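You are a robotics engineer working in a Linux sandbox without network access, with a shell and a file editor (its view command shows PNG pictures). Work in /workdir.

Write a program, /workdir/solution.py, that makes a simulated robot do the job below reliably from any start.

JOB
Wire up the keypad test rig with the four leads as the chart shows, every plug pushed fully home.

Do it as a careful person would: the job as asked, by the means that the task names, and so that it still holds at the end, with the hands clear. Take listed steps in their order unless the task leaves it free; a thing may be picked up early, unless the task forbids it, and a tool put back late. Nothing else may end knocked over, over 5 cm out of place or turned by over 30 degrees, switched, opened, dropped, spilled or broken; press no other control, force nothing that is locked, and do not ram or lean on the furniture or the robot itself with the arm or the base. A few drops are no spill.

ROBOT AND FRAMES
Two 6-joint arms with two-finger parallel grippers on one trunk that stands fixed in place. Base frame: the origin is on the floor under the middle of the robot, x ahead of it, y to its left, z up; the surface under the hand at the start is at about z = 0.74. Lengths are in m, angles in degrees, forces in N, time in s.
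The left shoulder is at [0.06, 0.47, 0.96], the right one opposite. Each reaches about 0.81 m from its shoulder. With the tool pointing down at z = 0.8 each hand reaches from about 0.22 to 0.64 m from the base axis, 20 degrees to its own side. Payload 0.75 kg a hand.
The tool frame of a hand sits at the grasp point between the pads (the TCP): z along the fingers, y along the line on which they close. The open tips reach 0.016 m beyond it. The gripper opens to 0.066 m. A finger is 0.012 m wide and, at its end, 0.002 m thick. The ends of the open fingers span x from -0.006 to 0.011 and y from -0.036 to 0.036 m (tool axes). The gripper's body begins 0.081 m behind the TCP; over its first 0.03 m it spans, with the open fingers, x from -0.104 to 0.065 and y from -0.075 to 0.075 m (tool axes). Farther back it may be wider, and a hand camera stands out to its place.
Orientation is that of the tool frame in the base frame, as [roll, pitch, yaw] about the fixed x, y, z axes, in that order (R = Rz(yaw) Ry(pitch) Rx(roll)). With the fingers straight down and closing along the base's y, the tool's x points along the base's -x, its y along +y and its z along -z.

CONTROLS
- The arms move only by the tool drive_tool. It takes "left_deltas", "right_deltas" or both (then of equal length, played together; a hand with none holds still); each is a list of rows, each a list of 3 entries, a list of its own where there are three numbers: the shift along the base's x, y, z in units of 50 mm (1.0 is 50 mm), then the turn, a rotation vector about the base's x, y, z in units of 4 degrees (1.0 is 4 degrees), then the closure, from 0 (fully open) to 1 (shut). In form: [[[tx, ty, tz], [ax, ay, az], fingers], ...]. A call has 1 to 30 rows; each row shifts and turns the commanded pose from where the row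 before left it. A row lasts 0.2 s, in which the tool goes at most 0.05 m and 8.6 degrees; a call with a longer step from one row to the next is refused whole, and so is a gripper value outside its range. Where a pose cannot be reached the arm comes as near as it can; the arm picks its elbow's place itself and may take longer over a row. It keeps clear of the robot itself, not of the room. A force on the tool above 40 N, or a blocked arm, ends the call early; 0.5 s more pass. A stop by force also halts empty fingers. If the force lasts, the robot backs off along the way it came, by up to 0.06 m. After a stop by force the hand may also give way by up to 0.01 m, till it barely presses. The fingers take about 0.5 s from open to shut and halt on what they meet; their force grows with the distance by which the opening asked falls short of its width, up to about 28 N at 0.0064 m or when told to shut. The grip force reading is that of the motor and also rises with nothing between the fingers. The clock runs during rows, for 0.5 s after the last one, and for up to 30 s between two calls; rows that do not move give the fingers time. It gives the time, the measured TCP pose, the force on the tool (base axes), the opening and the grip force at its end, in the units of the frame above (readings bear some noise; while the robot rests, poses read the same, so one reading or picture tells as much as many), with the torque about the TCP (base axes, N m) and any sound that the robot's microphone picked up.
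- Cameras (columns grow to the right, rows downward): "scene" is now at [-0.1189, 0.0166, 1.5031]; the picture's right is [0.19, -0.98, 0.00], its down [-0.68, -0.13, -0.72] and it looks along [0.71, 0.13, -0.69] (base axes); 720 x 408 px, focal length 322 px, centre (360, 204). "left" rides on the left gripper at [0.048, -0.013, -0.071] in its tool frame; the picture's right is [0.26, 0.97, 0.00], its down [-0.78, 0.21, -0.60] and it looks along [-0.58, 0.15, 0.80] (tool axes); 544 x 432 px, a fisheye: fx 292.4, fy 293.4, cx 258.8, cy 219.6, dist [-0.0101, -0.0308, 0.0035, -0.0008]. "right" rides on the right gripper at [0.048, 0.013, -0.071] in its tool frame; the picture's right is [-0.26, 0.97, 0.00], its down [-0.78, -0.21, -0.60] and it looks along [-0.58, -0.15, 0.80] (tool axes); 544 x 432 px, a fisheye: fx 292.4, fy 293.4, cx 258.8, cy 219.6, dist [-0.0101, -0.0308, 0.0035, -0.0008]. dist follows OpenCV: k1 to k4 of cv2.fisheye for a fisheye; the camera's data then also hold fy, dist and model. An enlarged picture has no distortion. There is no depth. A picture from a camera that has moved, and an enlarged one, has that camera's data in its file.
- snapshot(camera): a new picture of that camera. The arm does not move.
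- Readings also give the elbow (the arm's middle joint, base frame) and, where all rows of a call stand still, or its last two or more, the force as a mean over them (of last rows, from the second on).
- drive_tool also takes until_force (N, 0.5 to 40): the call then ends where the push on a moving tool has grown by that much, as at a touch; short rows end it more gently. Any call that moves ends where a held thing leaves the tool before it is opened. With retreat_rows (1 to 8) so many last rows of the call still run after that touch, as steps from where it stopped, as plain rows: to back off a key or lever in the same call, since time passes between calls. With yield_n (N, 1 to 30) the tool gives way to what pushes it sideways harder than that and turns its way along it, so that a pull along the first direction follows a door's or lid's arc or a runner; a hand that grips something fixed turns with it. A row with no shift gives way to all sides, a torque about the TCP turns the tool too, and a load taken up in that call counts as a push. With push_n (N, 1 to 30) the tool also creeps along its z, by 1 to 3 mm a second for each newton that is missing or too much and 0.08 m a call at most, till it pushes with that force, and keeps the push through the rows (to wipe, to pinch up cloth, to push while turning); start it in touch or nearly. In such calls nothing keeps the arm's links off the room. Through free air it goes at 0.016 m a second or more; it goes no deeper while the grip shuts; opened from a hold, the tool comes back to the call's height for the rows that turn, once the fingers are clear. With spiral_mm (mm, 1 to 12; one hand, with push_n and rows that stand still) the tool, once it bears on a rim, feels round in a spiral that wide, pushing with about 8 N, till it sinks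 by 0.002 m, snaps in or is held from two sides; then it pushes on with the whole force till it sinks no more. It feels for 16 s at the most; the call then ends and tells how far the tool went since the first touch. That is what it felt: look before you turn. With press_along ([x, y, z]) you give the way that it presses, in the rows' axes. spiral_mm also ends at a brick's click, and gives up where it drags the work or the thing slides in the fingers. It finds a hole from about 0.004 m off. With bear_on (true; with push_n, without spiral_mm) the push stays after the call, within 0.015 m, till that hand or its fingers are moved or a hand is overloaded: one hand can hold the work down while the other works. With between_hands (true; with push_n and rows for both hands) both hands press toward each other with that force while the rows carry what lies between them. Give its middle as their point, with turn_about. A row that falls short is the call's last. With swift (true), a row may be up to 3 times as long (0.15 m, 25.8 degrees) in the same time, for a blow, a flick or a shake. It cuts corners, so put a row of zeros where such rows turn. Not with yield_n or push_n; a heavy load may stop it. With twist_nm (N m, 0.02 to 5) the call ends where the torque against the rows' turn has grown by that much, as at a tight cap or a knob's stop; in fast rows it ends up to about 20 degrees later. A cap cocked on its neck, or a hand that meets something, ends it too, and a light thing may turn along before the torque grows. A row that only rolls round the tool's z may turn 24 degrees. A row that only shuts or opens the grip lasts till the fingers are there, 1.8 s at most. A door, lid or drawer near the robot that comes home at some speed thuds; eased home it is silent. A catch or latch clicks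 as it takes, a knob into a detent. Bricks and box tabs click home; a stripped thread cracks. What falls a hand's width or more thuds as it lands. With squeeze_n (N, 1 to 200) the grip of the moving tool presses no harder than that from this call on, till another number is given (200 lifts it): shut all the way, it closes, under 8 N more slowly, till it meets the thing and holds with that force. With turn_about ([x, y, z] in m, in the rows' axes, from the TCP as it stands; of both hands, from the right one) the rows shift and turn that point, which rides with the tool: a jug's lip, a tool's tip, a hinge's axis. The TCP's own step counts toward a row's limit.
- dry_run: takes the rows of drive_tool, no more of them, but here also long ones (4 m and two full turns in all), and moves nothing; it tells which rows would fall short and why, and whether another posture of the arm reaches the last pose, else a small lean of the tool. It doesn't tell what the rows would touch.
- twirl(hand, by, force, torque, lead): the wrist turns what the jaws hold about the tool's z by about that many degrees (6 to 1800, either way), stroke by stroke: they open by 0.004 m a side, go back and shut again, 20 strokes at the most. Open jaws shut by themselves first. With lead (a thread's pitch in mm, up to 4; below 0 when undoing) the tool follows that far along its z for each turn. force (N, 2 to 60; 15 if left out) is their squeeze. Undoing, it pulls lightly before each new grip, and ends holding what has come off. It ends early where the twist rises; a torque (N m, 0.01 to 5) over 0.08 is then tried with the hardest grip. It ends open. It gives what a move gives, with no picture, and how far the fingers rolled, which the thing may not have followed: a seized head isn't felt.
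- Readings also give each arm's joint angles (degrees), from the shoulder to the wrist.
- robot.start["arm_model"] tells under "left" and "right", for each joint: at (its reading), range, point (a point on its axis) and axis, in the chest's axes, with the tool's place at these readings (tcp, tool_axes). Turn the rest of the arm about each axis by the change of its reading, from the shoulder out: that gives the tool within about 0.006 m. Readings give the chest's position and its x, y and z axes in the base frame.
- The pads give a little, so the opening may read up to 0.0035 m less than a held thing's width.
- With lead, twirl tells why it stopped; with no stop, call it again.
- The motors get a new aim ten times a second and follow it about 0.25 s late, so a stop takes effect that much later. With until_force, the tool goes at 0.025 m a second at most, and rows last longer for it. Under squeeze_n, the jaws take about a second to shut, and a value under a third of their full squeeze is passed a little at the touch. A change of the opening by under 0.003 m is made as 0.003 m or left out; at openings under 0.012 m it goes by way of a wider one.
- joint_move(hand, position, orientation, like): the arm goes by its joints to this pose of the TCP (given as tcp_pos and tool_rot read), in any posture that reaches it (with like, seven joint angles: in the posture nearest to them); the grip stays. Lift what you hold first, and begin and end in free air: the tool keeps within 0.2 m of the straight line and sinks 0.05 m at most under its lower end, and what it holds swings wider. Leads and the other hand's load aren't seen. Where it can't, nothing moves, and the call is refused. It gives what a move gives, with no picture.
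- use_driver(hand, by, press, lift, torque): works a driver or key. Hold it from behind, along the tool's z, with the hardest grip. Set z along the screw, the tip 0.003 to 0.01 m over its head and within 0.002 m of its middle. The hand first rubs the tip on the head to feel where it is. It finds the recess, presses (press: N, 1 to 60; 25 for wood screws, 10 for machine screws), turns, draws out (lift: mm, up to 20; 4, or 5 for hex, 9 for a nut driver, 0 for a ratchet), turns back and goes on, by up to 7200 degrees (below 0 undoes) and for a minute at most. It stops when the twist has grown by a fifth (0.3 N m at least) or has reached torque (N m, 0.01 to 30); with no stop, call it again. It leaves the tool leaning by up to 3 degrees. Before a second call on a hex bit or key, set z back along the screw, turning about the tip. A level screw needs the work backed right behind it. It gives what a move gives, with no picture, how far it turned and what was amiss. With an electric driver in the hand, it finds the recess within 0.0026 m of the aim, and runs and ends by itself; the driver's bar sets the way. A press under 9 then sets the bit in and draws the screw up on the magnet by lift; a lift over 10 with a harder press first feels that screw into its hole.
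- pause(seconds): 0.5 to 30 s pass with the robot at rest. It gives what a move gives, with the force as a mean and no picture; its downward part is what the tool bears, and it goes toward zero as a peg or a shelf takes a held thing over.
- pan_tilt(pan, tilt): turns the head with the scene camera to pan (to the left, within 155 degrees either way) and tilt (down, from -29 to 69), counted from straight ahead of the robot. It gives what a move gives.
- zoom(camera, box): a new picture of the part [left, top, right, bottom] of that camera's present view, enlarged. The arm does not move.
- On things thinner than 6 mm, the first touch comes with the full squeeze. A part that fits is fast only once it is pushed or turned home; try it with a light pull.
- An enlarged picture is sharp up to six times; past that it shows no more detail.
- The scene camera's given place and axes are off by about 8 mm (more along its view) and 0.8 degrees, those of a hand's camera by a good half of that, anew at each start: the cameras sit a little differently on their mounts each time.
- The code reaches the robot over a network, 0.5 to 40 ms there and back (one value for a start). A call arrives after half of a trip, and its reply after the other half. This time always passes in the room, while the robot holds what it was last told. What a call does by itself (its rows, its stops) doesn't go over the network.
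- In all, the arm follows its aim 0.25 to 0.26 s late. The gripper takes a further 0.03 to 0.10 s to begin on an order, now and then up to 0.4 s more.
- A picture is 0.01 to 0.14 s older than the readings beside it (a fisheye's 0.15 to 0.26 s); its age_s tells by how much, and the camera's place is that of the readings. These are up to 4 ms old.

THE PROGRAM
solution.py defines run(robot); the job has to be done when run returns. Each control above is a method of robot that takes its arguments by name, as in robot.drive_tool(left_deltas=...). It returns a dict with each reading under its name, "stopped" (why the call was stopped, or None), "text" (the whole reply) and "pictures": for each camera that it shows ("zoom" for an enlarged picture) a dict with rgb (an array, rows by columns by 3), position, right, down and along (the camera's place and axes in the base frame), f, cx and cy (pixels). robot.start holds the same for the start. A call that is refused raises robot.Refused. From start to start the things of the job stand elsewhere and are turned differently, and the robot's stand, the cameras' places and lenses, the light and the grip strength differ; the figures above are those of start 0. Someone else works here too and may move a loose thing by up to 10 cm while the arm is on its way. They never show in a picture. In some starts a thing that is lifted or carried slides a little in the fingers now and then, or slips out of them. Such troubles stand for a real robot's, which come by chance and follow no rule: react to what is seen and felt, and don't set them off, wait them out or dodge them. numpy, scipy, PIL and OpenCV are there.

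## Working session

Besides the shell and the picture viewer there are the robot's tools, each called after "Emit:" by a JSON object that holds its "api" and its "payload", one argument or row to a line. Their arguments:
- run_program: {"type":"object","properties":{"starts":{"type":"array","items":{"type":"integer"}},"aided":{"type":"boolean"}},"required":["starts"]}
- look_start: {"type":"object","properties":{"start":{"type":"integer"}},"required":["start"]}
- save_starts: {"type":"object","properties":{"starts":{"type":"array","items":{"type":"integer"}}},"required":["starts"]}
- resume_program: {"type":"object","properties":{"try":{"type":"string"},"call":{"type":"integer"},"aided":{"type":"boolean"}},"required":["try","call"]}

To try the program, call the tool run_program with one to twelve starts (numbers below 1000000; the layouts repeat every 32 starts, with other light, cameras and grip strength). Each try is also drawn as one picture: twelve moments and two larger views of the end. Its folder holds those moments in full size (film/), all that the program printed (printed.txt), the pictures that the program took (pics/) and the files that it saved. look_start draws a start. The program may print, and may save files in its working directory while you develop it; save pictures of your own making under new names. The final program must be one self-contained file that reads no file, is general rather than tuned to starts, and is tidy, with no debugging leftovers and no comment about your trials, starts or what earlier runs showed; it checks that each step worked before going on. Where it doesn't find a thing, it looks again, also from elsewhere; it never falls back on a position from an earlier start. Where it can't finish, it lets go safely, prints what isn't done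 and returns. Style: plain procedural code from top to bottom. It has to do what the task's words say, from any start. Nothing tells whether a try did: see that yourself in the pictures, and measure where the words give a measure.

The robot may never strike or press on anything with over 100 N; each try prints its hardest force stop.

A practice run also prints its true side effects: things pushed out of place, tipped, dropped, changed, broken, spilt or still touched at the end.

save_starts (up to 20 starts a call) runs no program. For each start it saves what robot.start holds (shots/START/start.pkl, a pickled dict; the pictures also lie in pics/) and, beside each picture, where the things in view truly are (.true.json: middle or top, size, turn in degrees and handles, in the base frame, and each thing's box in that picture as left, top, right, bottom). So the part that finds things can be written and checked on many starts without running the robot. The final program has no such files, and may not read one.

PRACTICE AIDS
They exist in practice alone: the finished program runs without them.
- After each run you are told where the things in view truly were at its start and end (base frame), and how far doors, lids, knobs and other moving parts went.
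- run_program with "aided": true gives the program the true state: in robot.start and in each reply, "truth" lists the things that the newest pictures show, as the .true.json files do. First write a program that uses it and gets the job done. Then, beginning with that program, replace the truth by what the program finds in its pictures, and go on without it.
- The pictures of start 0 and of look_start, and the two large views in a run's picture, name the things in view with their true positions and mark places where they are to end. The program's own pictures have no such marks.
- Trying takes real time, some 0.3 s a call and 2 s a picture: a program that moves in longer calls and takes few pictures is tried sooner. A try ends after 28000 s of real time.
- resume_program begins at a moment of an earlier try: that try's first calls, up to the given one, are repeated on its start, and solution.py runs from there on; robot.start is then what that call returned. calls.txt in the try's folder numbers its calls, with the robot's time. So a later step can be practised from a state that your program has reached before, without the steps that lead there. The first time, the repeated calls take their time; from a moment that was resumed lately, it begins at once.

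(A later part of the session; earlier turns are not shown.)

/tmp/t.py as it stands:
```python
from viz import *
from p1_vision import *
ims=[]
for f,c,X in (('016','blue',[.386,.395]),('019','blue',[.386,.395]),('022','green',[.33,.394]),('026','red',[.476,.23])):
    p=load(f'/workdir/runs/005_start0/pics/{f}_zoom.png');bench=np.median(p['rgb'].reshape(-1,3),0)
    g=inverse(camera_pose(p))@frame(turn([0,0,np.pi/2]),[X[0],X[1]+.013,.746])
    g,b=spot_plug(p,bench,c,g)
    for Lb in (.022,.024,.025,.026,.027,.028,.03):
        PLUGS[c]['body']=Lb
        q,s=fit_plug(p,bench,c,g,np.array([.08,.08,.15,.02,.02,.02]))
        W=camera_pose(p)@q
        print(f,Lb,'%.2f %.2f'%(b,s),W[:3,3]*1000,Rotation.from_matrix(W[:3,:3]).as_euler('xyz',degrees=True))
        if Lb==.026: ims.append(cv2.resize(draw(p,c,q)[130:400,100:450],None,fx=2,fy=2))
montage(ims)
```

```bash
cd /workdir/dev; cat p4_setup.py p5_plan.py p6_plug.py
```

```text
from p3_motion import *

PARKED = {"left": frame(aim(0, 0), [0.24, 0.50, 1.0]), "right": frame(aim(0, 0), [0.26, -0.38, 1.0])}
REACH = 0.578


def grasp_pose(tilt, swing=0.0, roll=0.0):
    """The tool in the frame of a plug on the bench, with the fingers' lower corners down at the bench."""
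    rotation = aim(swing, tilt, roll)
    return frame(rotation, [-0.014, 0, 0] + aim(swing, 0, roll) @ [0.006, 0, 0.006] - rotation @ [0.007, 0, 0.016])


def calibrate():
    """Finds how the hand's camera sits to its fingertips, and the colour of the bench in that camera."""
    nominal = state["mount"]
    for place in ([0.27, 0.40, 0.90], [0.30, 0.35, 0.90], [0.27, 0.30, 0.92]):
        want_gap(0.04)
        travel(frame(aim(0, 0), place))
        picture = close_up("left", apply(nominal, [0, 0, 0.008]), 0.045)
        rgb = picture["rgb"].astype(np.float32)
        bench = np.median(rgb[100:220, 140:400].reshape(-1, 3), axis=0)
        dark = np.clip(3 - 4 * rgb.mean(2) / bench.mean(), 0, 1).astype(np.float32)
        shape = finger_shape(finger_gap())
        guess, _ = spot_shape(picture, dark, shape, nominal)
        mount, share = fit_shape(picture, dark, shape, guess, np.array([0.005] * 3 + [0.01] * 3),
                                 (0.005, 0.003, 0.0015, 0.0008, 0.0005))
        debug("mount", share, (inverse(nominal) @ mount)[:3, 3] * 1000, bench)
        if share > 0.6:
            state["mount"], state["bench"]["left"] = mount, bench
            return True
    return False


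def boxes_picture(rig):
    return close_up("scene", apply(rig, [-0.02, 0.08, 0]), 0.18)


def survey_rig():
    """Finds the boxes, learns their fronts and reads the chart, all with the head's camera."""
    sketch, patches = sketch_faces()
    for pan, tilt in ((12, 46), (0, 42), (25, 44), (-20, 44), (45, 44)):
        call("pan_tilt", pan=pan, tilt=tilt)
        wide = state["lens"]["scene"] = call("snapshot", camera="scene")["pictures"]["scene"]
        place, likely = spot_rig(wide, sketch)
        if likely < 0.5:
            continue
        guess = inverse(camera_pose(wide)) @ frame(np.eye(3), place)
        pictures = [close_up("scene", apply(guess, [0, box[0], 0.02]), 0.095) for box in BOXES]
        seen, points = fit_faces(pictures, guess, np.full(6, 0.03), detail(sketch, 1.6), patches, (40, 12, 5, 4), 0.5, 1.6)
        if len(points) < 0.8 * len(patches):
            continue
        wiring = chart_wiring(close_up("scene", apply(seen, [0.28, 0.04, 0.23]), 0.2), seen)
        if wiring is None:
            continue
        face = face_view(pictures[0], seen)
        for picture, (middle, width, *_) in list(zip(pictures, BOXES))[1:]:
            column = int(texel(middle + width / 2 + 0.01, 0)[0])
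            face[:, column:] = face_view(picture, seen)[:, column:]
        known = detail(face)
        printed = np.zeros(FACE_SIZE, np.uint8)
        for u, v, w, h in patches[:-len(SOCKETS)]:
            printed[v - h + 4:v + h - 3, u - w + 4:u + w - 3] = 1
        corners = cv2.goodFeaturesToTrack(known, 400, 0.02, 9, mask=printed, blockSize=9).reshape(-1, 2)
        marks = np.vstack([np.hstack([corners.astype(int), np.full((len(corners), 2), 10)]), patches[-len(SOCKETS):]])
        sockets = {name: face_point(patch[:2] + peak(likeness(known, detail(sketch), patch, 3))[1])
                   for name, patch in zip(SOCKETS, patches[-len(SOCKETS):])}
        floor = np.stack(np.meshgrid(np.arange(-0.25, -0.03, 0.01), np.arange(-0.2, 0.35, 0.01), [-SOCKET_HEIGHT]), -1)
        state["bench"]["scene"] = np.median(sample(wide["rgb"], project(wide, apply(seen, floor[:, :, 0]))), axis=(0, 1))
        state.update(bias=frame(np.eye(3), place), rig_in_head=seen, face=face, marks=marks, sockets=sockets, wiring=wiring,
                     empty=boxes_picture(seen)["rgb"])
        state["rig0"] = state["bias"]  # DEV
        debug("rig", likely, len(points), place * 1000, len(marks), wiring)
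        debug("sockets", np.array([sockets[name][1:] - [y, 0] for name, y in SOCKETS.items()]).T * 1000)
        return True
    return False


def seat_pose(name, back, roll):
    """Pose in the rig's frame of a plug whose body lies this far before a socket."""
    return frame(turn([np.radians(roll), 0, 0]), state["sockets"][name] - [back, 0, 0])


def least_roll(name, bias, grasp):
    """How far to roll a round plug for the arm to reach its socket with neither elbow nor wrist stretched."""
    for roll in range(0, -50, -5):
        distance = posture(as_read(seat_pose(name, 0, roll) @ grasp, bias))[1]
        next_bend = posture(as_read(seat_pose(name, 0.05, roll - 5) @ grasp, bias))[2]
        if name not in SOCKET_RADIUS or distance < REACH - 0.033 or (next_bend < 11 and distance < REACH):
            break
    return roll


def best_tilt(name, bias):
    """The tilt of the fingers for a socket: less where the wrist would come near to being stretched."""
    return 26 if posture(as_read(seat_pose(name, 0.04, 0) @ grasp_pose(26), bias))[2] > 10 else 20


def register_sockets():
    """Looks at each socket with the empty hand, to learn the bias of the arm's readings just there."""
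    known = detail(state["face"])
    want_gap(OPEN_GAP)
    state["tilt"] = {name: best_tilt(name, state["bias"]) for name in SOCKETS}
    names = [name for name in SOCKETS if any(name in ends for ends in state["wiring"].values())]
    for name in names:
        grasp = grasp_pose(state["tilt"][name])
        for back, up, reaches in ((0.075, 0.025, (60, 16, 5)), (0.035, 0.0, (24, 8, 4))):
            roll = least_roll(name, state["bias"], grasp)
            move(shifted(seat_pose(name, back, roll) @ grasp, UP * up))
            guess = inverse(hand_camera())
            picture = close_up("left", apply(guess, state["sockets"][name] + [0, 0, 0.015]), 0.09)
            pose, points = fit_faces([picture], guess, np.array([0.05] * 3 + [0.012] * 3), known, state["marks"],
                                     reaches, 0.7)
            if len(points) >= 8:
                learn_bias(inverse(pose) @ state["mount"])
            debug("reg", name, roll, len(points), pp(state["bias"]), tool_force(), show=(picture, points, pose))
        state["local"][name] = state["bias"]
    move(shifted(tool_pose(), [-0.06, 0, 0.12]))


def begin(robot):
    state.clear()
    state.update(robot=robot, reading=robot.start, closure=0.0, lens=dict(robot.start["pictures"]), bench={}, local={},
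                 seated={}, tried=[])
    state["mount"] = inverse(camera_pose(state["lens"]["left"])) @ read_pose()
    travel(PARKED["right"], hand="right")
    if not calibrate():
        return False
    travel(PARKED["left"])
    return survey_rig()
from p4_setup import *

BENCH_MIDDLE = -0.14  # x in the rig frame
CABLE_GAP = 0.022
TRAVEL_Z = 0.115
CARRY_HEIGHT = 0.075
PLATFORM_EDGE, PLATFORM_TOP = 0.18, 0.84
# Rail, camera, motor with wrist, and sensor housing: lower and upper corners in the tool frame.
HAND_BLOCKS = [([-0.02, -0.076, -0.104], [0.032, 0.076, -0.078]), ([0.043, -0.03, -0.095], [0.067, -0.006, -0.071]),
               ([-0.04, -0.04, -0.22], [0.04, 0.04, -0.104]), ([-0.11, -0.022, -0.145], [-0.06, 0.022, -0.105])]


def block_edges(low, high):
    axes = [np.linspace(a, b, int((b - a) / 0.008) + 2) for a, b in zip(low, high)]
    points = np.stack(np.meshgrid(*axes), -1).reshape(-1, 3)
    return points[(np.isclose(points, low) | np.isclose(points, high)).sum(1) >= 2]


@functools.lru_cache(maxsize=None)
def hand_points(gap):
    fingers = [finger_slice(gap, side, back) for side in (-1, 1) for back in np.arange(0, 0.07, 0.0085)]
    knuckles = ([-0.005, -gap / 2 - 0.036, -0.07], [0.03, gap / 2 + 0.036, -0.03])
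    return np.vstack(fingers + [block_edges(*block) for block in HAND_BLOCKS + [knuckles]])


def local_bias(point):
    """The bias of the arm's readings as it was found nearest to a point of the rig frame."""
    return state["local"][min(state["local"], key=lambda name: abs(SOCKETS[name] - point[1]))]


def obstacles():
    """Lower and upper corners, in the rig frame, of the boxes, what stands on them, the wall, the robot and seated plugs."""
    blocks = [([0, middle - width / 2, -1], [BOX_DEPTH, middle + width / 2, lid]) for middle, width, lid, *_ in BOXES]
    blocks += [([0.015, -0.115, -1], [BOX_DEPTH, 0.115, 0.085]), ([-1, 0.54, -1], [1, 1, 1])]
    rig = local_bias([0, 0.1, 0])
    blocks += [([-1, -1, -1], [PLATFORM_EDGE + 0.01 - rig[0, 3], 1, PLATFORM_TOP + 0.01 - rig[2, 3]])]
    blocks += [([-0.05, SOCKETS[name] - 0.008, -0.012], [0, SOCKETS[name] + 0.008, 0.007]) for name in state["seated"]]
    return np.array(blocks)


def wrist_turn(tool):
    """How far the hand is turned from the arm's bearing at this pose of the rig frame."""
    pose = as_read(tool, local_bias(tool[:3, 3]))
    bearing = posture(pose)[0]
    return aim_angles(pose, bearing)[0] - bearing


def usable(tool, gap, blocks):
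    """Whether the arm reaches this pose of the rig frame, with the hand clear of everything."""
    _, distance, bend = posture(as_read(tool, local_bias(tool[:3, 3])))
    if not (0.17 < distance < REACH - 0.004 and 8 < bend < 117 and abs(wrist_turn(tool)) < 162):
        return False
    points = apply(tool, hand_points(gap))
    return np.maximum(blocks[:, :1] - points, points - blocks[:, 1:]).max(2).min() > 0.008


def grasp_gap(colour):
    return 2 * PLUGS[colour]["half"][0] + 0.011


def cable_grasp(heading, roll):
    """The tool in the frame of a piece of cable, with the fingers' lower corners at the cable's middle."""
    rotation = aim(heading, 22, roll)
    return frame(rotation, -rotation @ [0.005, 0, 0.016])


def covered(mask, pose, xs, ys):
    """The share of a patch in a pose's plane that a mask of the bench map covers."""
    points = np.stack(np.meshgrid(xs, ys, [0.0]), -1)[:, :, 0]
    return sample(mask, map_cell(apply(pose, points))).mean()


def footprint(plug, rear, front, half):
    """A mask of the bench map for a strip along a plug."""
    corners = map_cell(apply(plug, [[rear, -half, 0], [front, -half, 0], [front, half, 0], [rear, half, 0]]))
    return cv2.fillConvexPoly(np.zeros(MAP_SIZE, np.float32), np.round(corners).astype(np.int32), 1)


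def plan_grasp(colour, plug, tilt, clutter, blocks):
    """The best way to take a plug so that it can be pushed home: its cost and the tool in the plug's frame."""
    gap = grasp_gap(colour)
    rolls = (0, 8, -8, 16, -16) + (() if PLUGS[colour]["flat"] else (22, -22))
    hemmed = covered(clutter, plug, np.arange(-0.025, -0.006, 0.001), np.arange(-gap / 2 - 0.002, gap / 2 + 0.0025, 0.001))
    crossed = covered(clutter, plug, np.arange(-0.04, 0.014, 0.001), np.arange(-0.01, 0.0105, 0.001))
    for swing, roll in sorted(itertools.product((0, 8, -8, 15, -15), rolls), key=lambda pair: np.hypot(*pair)):
        grasp = grasp_pose(tilt, swing, roll)
        if usable(plug @ grasp, gap + 0.006, blocks):
            return np.hypot(swing, roll) / 8 + min(150 * hemmed, 9) + min(50 * crossed, 2), grasp
    return None


def trace_cable(score, plug):
    """Poses along the cable, 0.01 m apart from the plug's sleeve on, each with its x toward the plug."""
    score = cv2.GaussianBlur(score, (0, 0), 1.2)
    point, heading = apply(plug, [-BODY - SLEEVE, 0, 0]), np.arctan2(plug[1, 0], plug[0, 0])
    bends, poses, hidden = np.radians(np.arange(-48, 49, 4)), [], 0
    while len(poses) < 30 and hidden < 3:
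        backs = -np.stack([np.cos(heading + bends), np.sin(heading + bends), 0 * bends], -1)
        seen = sample(score, map_cell(point + backs[:, None] * np.array([0.008, 0.01, 0.013])[:, None])).mean(1)
        best = np.argmax(seen - 0.15 * np.abs(bends) + 0.15 * (bends == 0) * (seen.max() < 0.2))
        hidden = hidden + 1 if seen[best] < 0.2 else 0
        point, heading = point + 0.01 * backs[best], heading + bends[best]
        poses.append(frame(turn(UP * heading), point))
    return poses[:len(poses) - hidden]


def unit(vectors):
    return vectors / np.maximum(np.linalg.norm(vectors, axis=-1, keepdims=True), 1e-9)


def plan_drag(plug, held_at, length, room, then=None):
    """Places to take the held part of a lead, best first: the cost of where its plug would lie, and the lead's pose."""
    goals = np.stack(np.meshgrid(np.arange(-0.22, -0.09, 0.02), np.arange(-0.2, 0.47, 0.02)), -1).reshape(-1, 2)
    goals = np.vstack([goals, held_at[:2]])
    rear, front = (np.tile(apply(plug, [x, 0, 0])[:2], (len(goals), 1)) for x in (-BODY - SLEEVE, 0))
    for start, end in [(held_at[:2], goals)] + ([] if then is None else [(goals, then[:2])]):
        for share in np.linspace(0, 1, 30):
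            hand = start + share * (end - start)
            rear = hand + unit(rear - hand) * np.minimum(np.linalg.norm(rear - hand, axis=1, keepdims=True), length)
            front = rear + unit(front - rear) * (BODY + SLEEVE)
    axis = unit(front - rear)
    middle = front - axis * BODY / 2
    rig = local_bias([0, 0.1, 0])
    wrist = middle - 0.09 * axis + rig[:2, 3] - SHOULDER[:2]
    cramped = (np.maximum(middle[:, 0] + 0.11, 0) + np.maximum(max(-0.24, 0.3 - rig[0, 3]) - middle[:, 0], 0)
               + np.maximum(np.linalg.norm(wrist, axis=1) - REACH + 0.05, 0) + np.maximum(middle[:, 1] - 0.42, 0)
               + 0.2 * np.maximum(-(unit(wrist) * axis).sum(1) - 0.8, 0))
    free = sample(room, map_cell(middle)[None])[0]
    costs = 100 * (cramped + 0.7 * np.maximum(0.035 - free, 0)) + 5 * np.linalg.norm(goals - held_at[:2], axis=1)
    headings = np.arctan2(*(rear - goals).T[::-1])
    return [(costs[i], frame(turn(UP * headings[i]), [*goals[i], held_at[2]])) for i in np.argsort(costs)]


def plan_draw(colour, name, plug, grasp, far_plug, room, blocks):
    """Where to take a plug on the way to its socket so that the lead's other plug comes to lie well: cost, tool pose."""
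    rear = apply(plug, [-BODY - SLEEVE, 0, 0])
    for cost, goal in plan_drag(far_plug, rear, PLUGS[colour]["cable"] - 0.02, room, state["sockets"][name] - 0.09 * AHEAD):
        tool = shifted(plug @ grasp, goal[:3, 3] - rear + CARRY_HEIGHT * UP)
        if usable(tool, 0.016, blocks):
            return cost, tool
    return 10, None


def tried(colour, kind, pose):
    """How often the same thing was tried at this place before."""
    return sum((colour, kind) == (c, k) and np.linalg.norm(pose[:3, 3] - place) < 0.025 for c, k, place in state["tried"])


def plan_pinch(cable, clutter, blocks):
    """The best way to pinch a piece of cable: cost, the tool in the cable's frame, and the opening of the fingers."""
    ways = itertools.product((0, 180), (0, 20, -20, 40, -40), (0, 12, -12, 22, -22))
    for end, swing, roll in sorted(ways, key=lambda way: np.hypot(way[1], 2.5 * way[2])):
        gap = CABLE_GAP + 0.00025 * abs(swing)
        grasp = cable_grasp(end + swing, roll)
        between = nudged(cable, [0, 0, np.radians(swing), 0, 0, 0])
        if (covered(clutter, between, np.arange(-0.008, 0.0085, 0.001), np.linspace(-1, 1, 35) * (gap / 2 + 0.003)) < 0.005
                and usable(cable @ grasp, gap, blocks)):
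            return np.hypot(swing, 2.5 * roll) / 20, grasp, gap
    return None


def plan_tug(colour, plug, score, clutter, room, blocks):
    """The best way to pull a plug free by its cable: cost, the cable's pose, how to pinch it, and the tool's goal."""
    anchors = [state["sockets"][name] for name in state["wiring"][colour] if name in state["seated"]]
    plans = []
    for count, cable in list(enumerate(trace_cable(score, plug), 1))[1::2]:
        length = 0.01 * count
        spare = PLUGS[colour]["cable"] - length
        pinch = plan_pinch(cable, clutter, blocks) if spare > 0.12 else None
        if pinch is None:
            continue
        effort, grasp, gap = pinch
        level = cable_grasp(180 * round(aim_angles(grasp)[0] / 180), 0)
        for cost, goal in plan_drag(plug, cable[:3, 3], length, room)[:80]:
            slack = all(np.linalg.norm(goal[:3, 3] - anchor) < spare - 0.04 for anchor in anchors)
            if not (slack and 0.035 < np.linalg.norm(difference(cable, goal)[:3]) < (0.14 if anchors else 0.25)):
                continue
            tools = [tool for tool in (goal @ level, goal @ grasp, frame(cable[:3, :3], goal[:3, 3]) @ grasp)
                     if usable(tool, gap, blocks) and abs(wrist_turn(tool) - wrist_turn(cable @ grasp)) < 120]
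            if tools:
                plans.append((cost + effort + 4 * length + 8 * tried(colour, "cable", cable), cable, grasp, gap, tools[0]))
                break
    return min(plans, key=lambda plan: plan[0], default=None)
from p5_plan import *


def finger_cover(gap):
    """Convex parts, in the tool's frame, that take in the fingers and all beside them."""
    return [np.vstack([part, part + [0.002, 0.05 * np.sign(part[0, 1]), 0]]) for parts in finger_shape(gap) for part in parts]


def see_plug(colour, guess, half, sigma):
    """Looks at a plug with the hand's camera; gives its pose in the rig frame, how well it fits, and the picture."""
    camera = hand_camera()
    guess = inverse(camera) @ guess
    picture = close_up("left", apply(guess, [-0.012, 0, 0]), half)
    score = colour_score(picture["rgb"], state["bench"]["left"], colour)
    shown, hiding = plug_shape(colour)
    fits = []
    for start in (guess, spot_shape(picture, score, (shown, hiding), guess)[0]):
        fingers = [apply(inverse(start) @ state["mount"], part) for part in finger_cover(finger_gap() - 0.001)]
        fits.append(fit_shape(picture, score, (shown, hiding + fingers), start, np.array(sigma)))
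    pose, share = fits[1] if fits[1][1] > fits[0][1] + 0.03 else fits[0]
    debug("plug", colour, fits[0][1], fits[1][1], show=(picture, colour, pose))
    return camera @ pose, share, picture


def holds(colour):
    width = 2 * PLUGS[colour]["half"][0]
    return width - 0.0032 < finger_gap() < width + 0.0015


def see_held(colour, held):
    """The pose in the tool's frame of the plug between the fingers (None if it isn't seen), and the picture."""
    twist = 0.03 if PLUGS[colour]["flat"] else 0.001
    for _ in range(3):
        if not holds(colour):
            break
        seen, share, picture = see_plug(colour, tool_pose() @ held, 0.04, [twist, 0.12, 0.03, 0.005, 0.002, 0.005])
        before, held = held, inverse(tool_pose()) @ seen
        debug("  held", pp(grasp_pose(26) @ held))
        if share > 0.8 or (share > 0.5 and np.linalg.norm(difference(before, held)[:3]) < 0.002):
            return held, picture
    return None, None


def slopes(rgb):
    """Directions of the edges in a picture, much the same however strong the edges are."""
    grey = cv2.GaussianBlur(np.log(cv2.cvtColor(rgb, cv2.COLOR_RGB2GRAY).astype(np.float32) + 25), (0, 0), 0.8)
    slope = np.stack(np.gradient(grey), -1)
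    return slope / np.sqrt((slope ** 2).sum(2, keepdims=True) + 0.12 ** 2)


def match_socket(picture, name, colour, held, reach):
    """Matches what shows of a socket and its label between the fingers; gives the likeness and how far off it is."""
    half = PLUGS[colour]["half"]
    pin = block_edges([0, -half[0], -half[1]], [PLUGS[colour]["pin"], half[0], half[1]])
    pin = pin * [1, 0.8, 0.65] if PLUGS[colour]["flat"] else pin * [1, 0.5, 0.5]
    plug = [apply(held, part) for part in plug_shape(colour)[0] + [pin]]
    hidden = silhouette(picture, finger_cover(finger_gap() - 0.001) + plug, state["mount"])
    u, v = np.round(texel(*state["sockets"][name][1:])).astype(int)
    rows, columns = np.mgrid[v - 70:v + 22, u - 50:u + 50]
    pixels = project(picture, apply(inverse(hand_camera()), face_point(np.stack([columns, rows], -1))))
    shown = cv2.erode(sample(1 - hidden, pixels), np.ones((5, 5))).astype(np.float32)
    seen = slopes(sample(cv2.GaussianBlur(picture["rgb"], (0, 0), 1.8), pixels)) * shown[..., None]
    known = slopes(state["face"][v - 70 - reach:v + 22 + reach, u - 50 - reach:u + 50 + reach])
    energy = cv2.matchTemplate((known ** 2).sum(2), shown, cv2.TM_CCORR) + 20
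    likely, shift = peak(cv2.matchTemplate(known, seen, cv2.TM_CCORR) / np.sqrt(energy * ((seen ** 2).sum() + 20)))
    debug("  socket", likely, shift * TEXEL * 1000, keep=(picture, state["bias"], name, colour, held, hand_camera(), finger_gap()))
    return likely, np.r_[0, shift * TEXEL]


def stands_out(picture, name, colour):
    """How far a plug's body stands off its socket, by what has changed in the head's picture; None if it is gone."""
    change = np.abs(picture["rgb"].astype(np.float32) - state["empty"]).max(2)
    score = np.clip(change / np.float32(0.5 * state["bench"]["scene"].max()), 0, 1)
    rig = state["rig_in_head"]
    fits = [fit_shape(picture, score, plug_shape(colour), rig @ seat_pose(name, back, 0),
                      np.array([0.01, 0.02, 0.02, 0.01, 0.0003, 0.0002]), (0.005, 0.003, 0.002)) for back in (0.002, 0.008)]
    pose, share = max(fits, key=lambda fit: fit[1])
    return -(inverse(rig) @ pose)[0, 3] if share > 0.6 else None
```

```bash
cd /workdir/dev; cat p7_insert.py p8_job.py
```

```text
from p6_plug import *

STRIDE = 0.0025
DETENT = 0.005  # the last stretch, which takes the firm push


def tip_offset(colour, name, held):
    """Where the held plug's tip lies from the mouth of a socket."""
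    return apply(tool_pose() @ held, [PLUGS[colour]["pin"], 0, 0]) - state["sockets"][name]


def see_mouth(colour, name, held):
    """Looks at the held plug and its socket and corrects the bias; gives the plug in the tool's frame, or None."""
    held, picture = see_held(colour, held)
    if held is not None:
        likely, shift = match_socket(picture, name, colour, held, 12)
        ray = unit(state["sockets"][name] + 0.01 * UP - hand_camera()[:3, 3])
        if likely > 0.17:
            state["bias"] = shifted(state["bias"], shift - ray * (ray @ shift))
        debug("  miss", tip_offset(colour, name, held) * 1000, pp(tool_pose() @ held), tip=colour, socket=name)
    return held


def well_held(held):
    """Whether the plug sits in the fingers so that it can be pushed home."""
    if held is None:
        return False
    grasp = inverse(held)
    return 12 < aim_angles(grasp)[1] < 40 and -0.021 < apply(grasp, [0.002, 0, 0.016])[0] < -0.008


def line_up(colour, name, held, roll):
    """Steers the held plug till its tip is just before the socket; gives the plug in the tool's frame, or None."""
    for distance in (0.046, 0.038, 0.031, 0.025, 0.02, 0.016, 0.0125, 0.009):
        if distance > 0.022:
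            move(seat_pose(name, PLUGS[colour]["pin"] + distance, roll) @ inverse(held), pace=0.006)
        else:
            drive([np.r_[-(tip_offset(colour, name, held) + distance * AHEAD) * [1, 0.7, 0.7], 0, 0, 0]] + rest(2))
        debug("  at", tip_offset(colour, name, held) * 1000)
        if distance in (0.038, 0.02, 0.009):
            held = see_mouth(colour, name, held)
            if not well_held(held):
                return None
    return held


def push_home(colour, name, held, target, least_depth):
    """Pushes the plug ahead till it snaps, then takes the push off; tells whether it snapped.

    What the plug stays behind the command is put into the soft joints so that they push straight and don't cant it."""
    loads = np.vstack([np.eye(3), np.cross(read_pose()[:3, :3] @ held[:3, 3], np.eye(3)).T])
    give = np.column_stack([wind_up(load)[:3] for load in loads.T])
    tip, progress, push, force, since_snap = tip_offset(colour, name, held), STRIDE, 0.0, np.zeros(3), 0
    for count in range(45):
        shift, more = np.r_[progress, 0.5 * (target - tip[1:])], (STRIDE - progress) / give[0, 0] * AHEAD
        push += more[0]
        if push > 3:
            shift, more = np.zeros(3), more + np.linalg.solve(give, shift)
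        reply = drive([np.r_[shift, 0, 0, 0] + wind_up(loads @ (force + more)) - wind_up(loads @ force)])
        progress = (tip_offset(colour, name, held) - tip)[0]
        tip, force = tip_offset(colour, name, held), force + more
        since_snap += since_snap > 0 or "heard: snap" in reply["text"]
        debug("  push", count, tip * 1000, push, force, tool_force(), aim_angles(tool_pose()), extra(reply)[:1])
        if reply["stopped"]:
            return since_snap > 0
        astray = np.linalg.norm(tip[1:]) > 0.005 or (push > 9 and tip[0] < least_depth)
        if (since_snap > 1 and progress < 0.0005) or push > 27 or astray:
            break
    if not since_snap: debug("  top", tip=colour, socket=name)  # DEV
    easing = [wind_up(loads @ (force - share * push * AHEAD)) for share in np.linspace(0, 1, 6)]
    drive([wind_up(loads @ (0.15 * tool_force())), *np.diff(easing, axis=0)] + rest(1))
    return since_snap > 0


def press_in(colour, name, held, target, least_depth):
    """Pushes till the plug snaps, anew as long as it is in the hole; tells whether it snapped."""
    for _ in range(3):
        snapped = push_home(colour, name, held, target, least_depth)
        debug("* pushed", name, snapped, tip_offset(colour, name, held) * 1000, tool_force())
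        if snapped or tip_offset(colour, name, held)[0] < max(least_depth, 0.003):
            break
    return snapped


def leave_plug(colour):
    set_gap(grasp_gap(colour))
    pose = tool_pose()
    move(shifted(pose, -0.02 * pose[:3, 2]), shifted(pose, -0.07 * pose[:3, 2]), pace=0.01)


def plug_in(colour, name, held):
    """Carries the held plug to its socket and pushes it home; tells whether that worked."""
    state["bias"], pin = state["local"][name], PLUGS[colour]["pin"]
    roll = least_roll(name, state["bias"], inverse(held))
    move(shifted(seat_pose(name, 0.08, roll) @ inverse(held), UP * (CARRY_HEIGHT - SOCKET_HEIGHT + 0.012)), pace=0.02)
    for attempt, target in enumerate(([0, 0.3], [0, 0.3], [0, 1.4], [0, -0.8], [1, 0.3], [-1, 0.3])):
        held = line_up(colour, name, held, roll)
        if held is None:
            break
        debug("  lined", save=(colour, name, held))
        if press_in(colour, name, held, np.array(target) / 1000, pin - DETENT - 0.002 if attempt < 2 else 0):
            state["seated"][name] = colour
            leave_plug(colour)
            return True
        for _ in range(12):
            depth = tip_offset(colour, name, held)[0]
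            if depth > -0.02:
                move(seat_pose(name, pin - depth + 0.006, roll) @ inverse(held), pace=0.003)
    move(shifted(tool_pose(), -0.04 * AHEAD), pace=0.01)
    return False


def push_again(colour, name, out):
    """Takes hold of a plug that stands out of its socket and pushes it home."""
    state["bias"], grasp = state["local"][name], grasp_pose(state["tilt"][name])
    plug = seat_pose(name, out, least_roll(name, state["bias"], grasp))
    tool = plug @ grasp
    want_gap(grasp_gap(colour) + 0.004)
    move(shifted(tool, 0.03 * UP - 0.09 * tool[:3, 2]), pace=0.03)
    for back in (0.05, 0.035, 0.02, 0.02, 0.01, 0.0, 0.0):
        move(shifted(tool, -back * tool[:3, 2]), pace=0.006)
        if back > 0.015:
            seen, share, _ = see_plug(colour, plug, 0.04, [0.02, 0.03, 0.03, 0.005, 0.005, 0.005])
            if share > 0.5:
                state["bias"] = shifted(state["bias"], seen[:3, 3] - plug[:3, 3])
    set_gap(0)
    if holds(colour):
        push_home(colour, name, inverse(tool_pose()) @ plug, np.zeros(2), 0)
    leave_plug(colour)
from p7_insert import *

POOR = 9  # a step that costs more is done only when a closer look finds no better one


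def rise():
    pose = tool_pose()
    return as_read(shifted(pose, UP * max(0.0, TRAVEL_Z - pose[2, 3])), state["bias"])


def check_plugs():
    """Parks the hand and looks at the seated plugs: forgets those that are gone, and gives those that stand out."""
    travel(rise(), PARKED["left"], pace=0.04)
    if not state["seated"]:
        return {}
    picture = boxes_picture(state["rig_in_head"])
    outs = {name: stands_out(picture, name, colour) for name, colour in state["seated"].items()}
    debug("outs", {name: out if out is None else round(out * 1000, 1) for name, out in outs.items()})
    state["seated"] = {name: colour for name, colour in state["seated"].items() if outs[name] is not None}
    return {name: outs[name] for name in state["seated"] if outs[name] > 0.001}


def survey_from_head():
    """Gives, for each colour, where the bench map shows its lead."""
    rig = state["rig_in_head"]
    view = bench_map([close_up("scene", apply(rig, [-0.165, y, -0.04]), 0.175) for y in (-0.18, 0.29)], rig)
    debug("survey", map=view)
    return lead_scores(view, state["bench"]["scene"])


def survey_from_hand(heading):
    """The same for a part of the bench from the hand's camera, which also sees behind the robot's platform."""
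    state["bias"] = local_bias([0, 0.1, 0])
    want_gap(OPEN_GAP)
    travel(frame(aim(heading, 0), [0.28, 0.25, 0.95]), pace=0.04)
    view = bench_map([call("snapshot", camera="left")["pictures"]["left"]], inverse(hand_camera()))
    debug("hand survey", map=view)
    return lead_scores(view, state["bench"]["left"])


def inward(point, most):
    """A shift of at most so much from a point toward the free middle of the bench."""
    return AHEAD * np.clip(BENCH_MIDDLE - point[0], -most, most)


def touch_down():
    """Lowers the hand till it bears on the bench; tells whether nothing else stopped it."""
    for _ in range(4):
        height = read_pose()[2, 3]
        if drive(rest(7), push_n=5, press_along=[0, 0, -1])["stopped"]:
            return False
        debug("  touch", (height - read_pose()[2, 3]) * 1000, tool_pose()[:3, 3] * 1000, tool_force())
        if height - read_pose()[2, 3] < 0.0015:
            break
    return True


def let_go(gap):
    """Opens the fingers where they are and lifts them clear."""
    set_gap(gap)
    pose = tool_pose()
    move(shifted(pose, 0.02 * UP), shifted(pose, inward(pose[:3, 3], 0.025) + 0.07 * UP))


def pick_plug(colour, plug, grasp):
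    """Takes a plug that lies on the bench and lifts it; gives its pose in the tool's frame, or None."""
    state["bias"] = local_bias(plug[:3, 3])
    gap, away = grasp_gap(colour), inward(plug[:3, 3], 0.035)
    want_gap(0.045)
    above = shifted(plug @ grasp, away)
    move(shifted(above, UP * (TRAVEL_Z - above[2, 3])), pace=0.04)
    for shift, half, leeway in ((away + [0, 0, 0.055], 0.06, 0.04), (away / 3 + [0, 0, 0.03], 0.04, 0.015),
                                ([0, 0, 0.019], 0.035, 0.01)):
        if not move(shifted(plug @ grasp, shift)):
            return None
        seen, share, _ = see_plug(colour, plug, half, [0.06, 0.06, 0.15, 0.02, 0.02, 0.02])
        debug("  off", pp(inverse(plug) @ seen))
        if share < 0.45 or np.linalg.norm(difference(plug, seen)[:3]) > leeway:
            return None
        plug = seen
        want_gap(gap + 0.004)
    want_gap(gap)
    for _ in range(2):
        move(shifted(plug @ grasp, [0, 0, 0.016]), pace=0.01)
    if not (move(shifted(plug @ grasp, [0, 0, 0.004]), pace=0.004) and touch_down()):
        return None
    debug("  down", pp(inverse(plug) @ tool_pose() @ inverse(grasp)), tool_force())
    set_gap(0)
    debug("  shut", "%.4f" % finger_gap(), tool_force())
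    if not holds(colour):
        return None
    pose = tool_pose()
    move(shifted(pose, [0, 0, 0.025]), shifted(pose, away + [0, 0, CARRY_HEIGHT]), pace=0.015)
    return see_held(colour, inverse(grasp_pose(aim_angles(grasp)[1])))[0]


def put_down(colour):
    """Lays what the fingers may hold on the free middle of the bench and lets go."""
    pose = tool_pose()
    if state["closure"] == 1 and finger_gap() > 0.004 and pose[2, 3] > 0.035 - SOCKET_HEIGHT:
        spot = [BENCH_MIDDLE, max(pose[1, 3], 0.0), 0.03 - SOCKET_HEIGHT]
        move(shifted(pose, inward(pose[:3, 3], 0.04)), frame(aim(*aim_angles(pose)[:2]), spot), pace=0.015)
        touch_down()
    let_go(grasp_gap(colour) + 0.006)


def connect(colour, plug, grasp, name, draw):
    """Takes a plug from the bench to its socket, by way of a pose that draws the lead's other plug into the open."""
    held = pick_plug(colour, plug, grasp)
    if well_held(held) and draw is not None:
        move(draw, pace=0.015)
    if not (well_held(held) and plug_in(colour, name, held)):
        debug("* FAILED")
        put_down(colour)


def see_cable(colour, guess):
    """The pose of a piece of cable, set right across its length by the hand's camera; None if it isn't there."""
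    pose = inverse(hand_camera()) @ guess
    picture = close_up("left", pose[:3, 3], 0.05)
    along, across = np.mgrid[-12:13, -35:36] * 0.001
    view = sample(picture["rgb"], project(picture, apply(pose, np.stack([along, across, 0 * along], -1))))
    score = cv2.GaussianBlur(colour_score(view, state["bench"]["left"], colour), (0, 0), 1.2) - 3 * np.abs(across)
    found = score.max(1) > 0.25
    debug("  cable", found.sum(), show=(picture, np.stack([along[:, 0], across[0, score.argmax(1)], 0 * along[:, 0]], -1)[found], pose))
    if found.sum() < 12:
        return None
    slope, offset = theilslopes(across[0, score.argmax(1)][found], along[found, 0])[:2]
    return nudged(guess, [0, 0, np.clip(np.arctan(slope), -0.2, 0.2), 0, offset, 0])


def pinch_cable(colour, lying, grasp, gap):
    """Sets the fingers on the bench astride a piece of cable and shuts them; tells whether they have it."""
    state["bias"] = local_bias(lying[:3, 3])
    cable, away = shifted(lying, -0.006 * UP), inward(lying[:3, 3], 0.025)
    want_gap(gap + 0.008)
    above = shifted(cable @ grasp, away)
    move(shifted(above, UP * (TRAVEL_Z - above[2, 3])), pace=0.04)
    for shift in (away + 0.045 * UP, away / 3 + 0.024 * UP):
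        cable = see_cable(colour, cable) if move(shifted(cable @ grasp, shift)) else None
        if cable is None:
            return False
        want_gap(gap)
    for _ in range(3):
        for _ in range(2):
            move(shifted(cable @ grasp, 0.012 * UP), pace=0.01)
        if not touch_down():
            return False
        lowest = min(apply(tool_pose(), hand_points(gap))[:, 2])
        cable = see_cable(colour, shifted(cable, UP * (lowest + 0.002 - cable[2, 3])))
        if cable is None:
            return False
        aside = (inverse(cable) @ tool_pose() @ inverse(grasp))[1, 3]
        debug("  aside", aside * 1000, aim_angles(tool_pose()), tool_pose()[:3, 3] * 1000, tool_force())
        if abs(aside) < 0.004:
            break
        move(shifted(tool_pose(), 0.02 * UP), pace=0.01)
    set_gap(0.013)
    touch_down()
    drive([wind_up([0, 0, -5, 0, 0, 0]) - np.r_[0.008 * abs(grasp[2, 1]) * UP, 0, 0, 0]])
    debug("  preload", tool_pose()[:3, 3] * 1000, tool_force())
    set_gap(0)
    debug("  cable gap", "%.4f" % finger_gap(), tool_pose()[:3, 3] * 1000, tool_force())
    return 0.0012 < finger_gap() < 0.0045


def tug(colour, cable, grasp, gap, goal):
    """Takes a lead by its cable and draws it to where its plug lies free."""
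    if pinch_cable(colour, cable, grasp, gap):
        pose = tool_pose()
        there = shifted(goal, UP * (pose[2, 3] - goal[2, 3]))
        move(shifted(pose, inward(pose[:3, 3], 0.012) + 0.04 * UP), shifted(there, 0.04 * UP), shifted(there, 0.02 * UP),
             pace=0.012)
        debug("  carried", "%.4f" % finger_gap())
        touch_down()
    else: debug("* FAILED")  # DEV
    let_go(CABLE_GAP)


def lead_steps(colour, scores, plugs, blocks):
    """What can be done for a lead now, each as (cost, action, the action's details)."""
    free = [name for name in state["wiring"][colour] if name not in state["seated"]]
    others = np.float32(np.max([scores[other] for other in PLUGS if other != colour], axis=0) > 0.3)
    for other in PLUGS:
        for plug in plugs[other] if other != colour else []:
            others = np.maximum(others, footprint(plug, -BODY, PLUGS[other]["pin"], 0.005))
    room = cv2.distanceTransform(np.uint8(others == 0), cv2.DIST_L2, 3) * np.float32(CELL)
    awkward = least_roll(free[-1], state["local"][free[-1]], grasp_pose(26)) < -25
    # Seated plugs would hem in the loose ones that lie just before them.
    hindrance = 3 * sum(plugs[other][0][0, 3] > -0.12 and -0.02 < plugs[other][0][1, 3] - SOCKETS[name] < 0.08
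                        for name in free for other in PLUGS if other != colour and plugs[other])
    steps = []
    for index, plug in enumerate(plugs[colour]):
        name = free[-1] if awkward else free[index]
        own = (scores[colour] > 0.3) * (1 - footprint(plug, -0.055, 0.02, PLUGS[colour]["half"][0] + 0.004))
        plan = plan_grasp(colour, plug, state["tilt"][name], np.maximum(others, own), blocks)
        trouble = POOR
        if plan:
            trouble = plan[0] + 4 * tried(colour, connect, plug)
            later, draw = (POOR if len(free) == 2 else 0), None
            if len(plugs[colour]) == 2:
                later, draw = plan_draw(colour, name, plug, plan[1], plugs[colour][1 - index], room, blocks)
                later = later / 2 + hindrance + 5 * index
            steps.append((trouble + later, connect, (plug, plan[1], name, draw)))
        tugging = plan_tug(colour, plug, scores[colour], others, room, blocks) if trouble > 3.5 and index == 0 else None
        if tugging:
            steps.append((tugging[0] / 2 + (-3 if len(free) == 2 and not plan else 4.5), tug, tugging[1:]))
    debug("  options", colour, [(plug[:2, 3] * 1000, round(aim_angles(plug @ grasp_pose(0))[0])) for plug in plugs[colour]], hindrance, [(round(float(o[0]), 1), o[1].__name__) for o in steps])
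    return steps


def next_step(scores):
    """The best thing to do now, as (cost, colour, action, details). A begun lead goes first, then those near the boxes."""
    blocks, steps, plugs = obstacles(), [], {}
    for colour, ends in state["wiring"].items():
        count = sum(name not in state["seated"] for name in ends)
        plugs[colour] = sorted((plug for plug, _ in find_plugs(scores[colour], colour)[:count]), key=lambda plug: -plug[1, 3])
    for colour in PLUGS:
        if plugs[colour]:
            wait = -2 if colour in state["seated"].values() else -40 * np.mean([plug[0, 3] for plug in plugs[colour]])
            steps += [(cost + wait, cost, colour, *step) for cost, *step in lead_steps(colour, scores, plugs, blocks)]
    return min(steps, key=lambda step: step[0])[1:] if steps else (np.inf, None, None, None)


def wire_up():
    for _ in range(state.get("steps", 20)):  # DEV
        loose = [(name, out) for name, out in check_plugs().items() if tried(name, push_again, seat_pose(name, 0, 0)) < 2]
        if loose:
            name, out = loose[0]
            debug("* step again", name, out * 1000)
            state["tried"].append((name, push_again, state["sockets"][name]))
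            push_again(state["seated"][name], name, out)
            continue
        if len(state["seated"]) == 2 * len(PLUGS):
            return
        step = next_step(survey_from_head())
        for heading in (90, -90, 0):
            if step[0] > POOR:
                step = min(step, next_step(survey_from_hand(heading)), key=lambda step: step[0])
        cost, colour, action, details = step
        if action is None:
            return
        debug("* step", colour, action.__name__, cost, details[0][:2, 3] * 1000, aim_angles(details[1]), details[2], None if details[3] is None else details[3][:2, 3] * 1000)
        state["tried"].append((colour, action, details[0][:3, 3]))
        action(colour, *details)
```

```bash
cd /workdir/dev; cat exp.py dbg.py ev.py t.py u.py; cat ../solution.py; ls ../runs | tail -30; df -h /workdir | tail -1
```

```text
import pickle,importlib,os
J=importlib.import_module('p8_job')
globals().update({k:v for k,v in vars(J).items() if not k.startswith('__')})
import dbg; from dbg import pp,extra
dbg.install(J)
def st(tag): r=state['reading'];debug(tag,pp(tool_pose()),r['left_contact_force'],'%.4f'%r['left_finger_gap'],r['left_gripper_force'],r['stopped'],extra(r))
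def things(r):
    T=r['truth'];return T['things'] if isinstance(T,dict) else T
def tplug(cam,c,near):
    T=things(call('snapshot',camera=cam))
    t=min([t for t in T if t['name']==c+' plug'],key=lambda t:np.linalg.norm(np.array(t['centre'])-near))
    return np.array(t['centre']),t.get('yaw'),t.get('tilt')
def resume(robot,f):
    o=pickle.load(open(f,'rb'));state.update(o[0]);state['robot']=robot;state['reading']=robot.start
    return o[1:]
def save(*a,f='state.pkl'): pickle.dump(({k:v for k,v in state.items() if k!='robot'},*a),open(f,'wb'))
def true_pose(c):
    p,yaw,tilt=tplug('left',c,tool_pose()[:3,3])
    R=turn([0,0,np.radians(yaw+90)])@turn([0,np.radians(90-tilt),0])
    L=PLUGS[c]['pin'];P=frame(R,p+R@[(L+.038)/2-L,0,0])
    return P
import sys,pickle,numpy as np,cv2
from PIL import Image
np.set_printoptions(precision=1,suppress=True,linewidth=200)
def install(J):
    import viz
    viz.V=J
    n=[0];log=open('log.txt','w')
    def true_tip(c,name,fresh):
        if 'truth' not in J.state: return None
        if fresh: J.close_up('left',J.apply(J.state['mount'],[0,0,0.008]),0.045)
        T=J.state['truth'];T=T['things'] if isinstance(T,dict) else T
        r=J.state['rig0'];S=np.array([.5255 if r[0,3]>.503 else .4755,min((.065,.115,.165),key=lambda y:abs(y-r[1,3]))+J.SOCKETS[name],.785])
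        P=[t for t in T if t['name']==c+' plug']
        if not P: return None
        t=min(P,key=lambda t:np.linalg.norm(np.array(t['centre'])-S))
        yaw=(t.get('yaw',0)+90+90)%180-90
        R=J.turn([0,0,np.radians(yaw)])@J.turn([0,np.radians(90-t.get('tilt',90)),0])
        return np.r_[(np.array(t['centre'])+R@[(J.PLUGS[c]['pin']+.038)/2,0,0]-S)*1000,yaw,t.get('tilt',90)]
    def debug(*a,show=None,map=None,keep=None,tip=None,socket=None,save=None,**k):
        tag='';a=list(a)
        if show is not None:
            p,what,pose=show;n[0]+=1;tag='#%03d'%n[0]
            if isinstance(what,str): im=viz.draw(p,what,pose)
            else:
                im=p['rgb'].copy()
                for q in J.project(p,J.apply(pose,what)): cv2.circle(im,(int(q[0]),int(q[1])),3,(0,255,255),-1)
            cv2.putText(im,tag,(5,22),0,.8,(255,255,255),2)
            Image.fromarray(im).save('d%03d.jpg'%n[0],quality=88)
            pickle.dump((dict(p),what,pose,dict(J.state['bench']),J.state['mount']),open('d%03d.pkl'%n[0],'wb'))
        if map is not None:
            n[0]+=1;tag='#%03d'%n[0];Image.fromarray(map).save('m%03d.png'%n[0])
            pickle.dump(({k:v for k,v in J.state.items() if k not in('robot','lens')}|{'lens':J.state['lens']},),open('s%03d.pkl'%n[0],'wb'))
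            a.append('call %d'%J.state.get('calls',0))
        if save is not None:
            c=J.state.get('calls',0);a.append('call %d'%c)
            pickle.dump(({k:v for k,v in J.state.items() if k!='robot'},*save),open('c%03d.pkl'%c,'wb'))
        if keep is not None:
            pickle.dump((keep,true_tip(keep[3],keep[2],False)),open('k%03d.pkl'%n[0],'wb'))
        if tip is not None: a+=['TRUE',true_tip(tip,socket,'miss' not in a[0])]
        line=' '.join(['%6.1f'%J.state['reading']['t'],tag]+['%.2f'%x if isinstance(x,float) else str(x) for x in a])
        print(line,file=log,flush=True)
        if str(a[0]).startswith('*'): print(line)
    J.HOOK[0]=debug
    return debug
def pp(T):
    from scipy.spatial.transform import Rotation
    return '%s mm %s deg'%(T[:3,3]*1000,Rotation.from_matrix(T[:3,:3]).as_euler('xyz',degrees=True))
def extra(r):
    return [l for l in r['text'].split('\n') if not l.startswith(('left_','right_','t:','chest','head pan','left joints','right joints','truth'))]
import glob,pickle,re,sys
from p8_job import *
import p8_job as J
np.set_printoptions(precision=1,suppress=True,linewidth=200,formatter={'float':lambda x:'%5.1f'%x})
def setup(run):
    state.update(pickle.load(open(sorted(glob.glob(run+'/s*.pkl'))[0],'rb'))[0])
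def set_tool(T,gap):
    state['reading']=dict(state['reading'],left_tcp_pos=T[:3,3],left_tool_rot=Rotation.from_matrix(T[:3,:3]).as_euler('xyz',degrees=True),left_finger_gap=gap)
def looks(run):
    setup(run)
    for f in sorted(glob.glob(run+'/k*.pkl')):
        (picture,rig,name,colour,held,camera,gap),true=pickle.load(open(f,'rb'))
        set_tool(camera@state['mount'],gap)
        yield int(f[-7:-4]),picture,rig,name,colour,held,true
def eul(T): return np.r_[T[:3,3]*1000,Rotation.from_matrix(T[:3,:3]).as_euler('xyz',degrees=True)]
def run_of(s): return sorted(glob.glob('../runs/03[67]_start%d'%s))[-1]
def load_map(f):
    from PIL import Image
    v=np.array(Image.open(f));o=np.zeros((*MAP_SIZE,3),np.uint8);o[:len(v)]=v[:MAP_SIZE[0]];return o
from ev import *
import time
J.HOOK[0]=lambda *a,**k:print(*a)
for s in range(16):
    setup(run_of(s));print('== start',s)
    view=load_map(sorted(glob.glob(run_of(s)+'/m*.png'))[0]);t=time.time()
    cost,colour,action,d=next_step(lead_scores(view,state['bench']['scene']))
    print('  ->',colour,action.__name__,'%.1f'%cost,d[0][:2,3]*1000,aim_angles(d[1]),d[2],None if d[3] is None else d[3][:2,3]*1000,'%.1fs'%(time.time()-t))
import json,numpy as np,cv2
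from PIL import Image
def load(path):
    p=json.load(open(path.replace('.png','.json')))
    for k in('position','right','down','along','dist'):
        if k in p: p[k]=np.array(p[k])
    p['rgb']=np.array(Image.open(path).convert('RGB'))
    return p
def ray(p,u,v):
    d=p['right']*(u-p['cx'])/p['f']+p['down']*(v-p['cy'])/p['f']+p['along']
    return d/np.linalg.norm(d)
def onz(p,u,v,z=0.74):
    d=ray(p,u,v); return p['position']+d*(z-p['position'][2])/d[2]
def montage(fs,out='/tmp/m.png',cols=2,scale=1):
    ims=[Image.open(f).convert('RGB') if isinstance(f,str) else Image.fromarray(f) for f in fs]
    ims=[i.resize((int(i.width*scale),int(i.height*scale)),Image.LANCZOS) for i in ims]
    w=max(i.width for i in ims);h=max(i.height for i in ims)
    W=Image.new('RGB',(w*cols,h*((len(ims)+cols-1)//cols)))
    for i,m in enumerate(ims): W.paste(m,((i%cols)*w,(i//cols)*h))
    W.save(out)
def plot(series,size=(320,200),line=True,title=''):
    im=np.full((size[1],size[0],3),255,np.uint8)
    X=np.concatenate([s[0] for s in series]);Y=np.concatenate([s[1] for s in series])
    f=lambda x,y:(int(30+(x-X.min())/(np.ptp(X)+1e-9)*(size[0]-40)),int(size[1]-20-(y-Y.min())/(np.ptp(Y)+1e-9)*(size[1]-40)))
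    for (x,y),c in zip(series,[(0,0,200),(200,0,0),(0,150,0),(150,0,150)]*3):
        P=[f(a,b) for a,b in zip(x,y)]
        for p in P: cv2.circle(im,p,2,c,-1)
        if line: cv2.polylines(im,[np.array(P)],False,c,1)
    cv2.putText(im,'%s y %.2f..%.2f'%(title,Y.min(),Y.max()),(2,12),0,.42,(0,0,0),1);cv2.putText(im,'x %.2f..%.2f'%(X.min(),X.max()),(60,size[1]-4),0,.42,(0,0,0),1)
    return im
def pic_of(run,call):
    import glob
    calls=[int(l.split()[0]) for l in open(run+'/calls.txt') if l.split()[-1]=='zoom']
    return load(sorted(glob.glob(run+'/pics/*_zoom.png'),key=lambda f:int(f.split('/')[-1].split('_')[0]))[calls.index(call)])
import sys; sys.path.insert(0,'/workdir/dev')
from exp import *
def run(robot):
    if begin(robot):
        register_sockets()
        state['steps']=1
        if state['rig0'][1,3]>0.15:
            ls=J.lead_steps
            J.lead_steps=lambda c,*a: ls(c,*a) if c=='blue' else []
        wire_up()
        check_plugs();survey_from_head()
        for h in (90,-90,0): survey_from_hand(h)
030_start3
031_start0
032_start0
033_start0
034_start0
034_start3
035_start0
035_start3
036_start1
036_start10
036_start11
036_start12
036_start13
036_start2
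036_start4
036_start5
036_start6
036_start7
036_start8
036_start9
037_start0
037_start14
037_start15
037_start3
038_start14
038_start15
038_start2
038_start3
038_start5
038_start7
/dev/vda        252G  4.8G   77G   6% /
```

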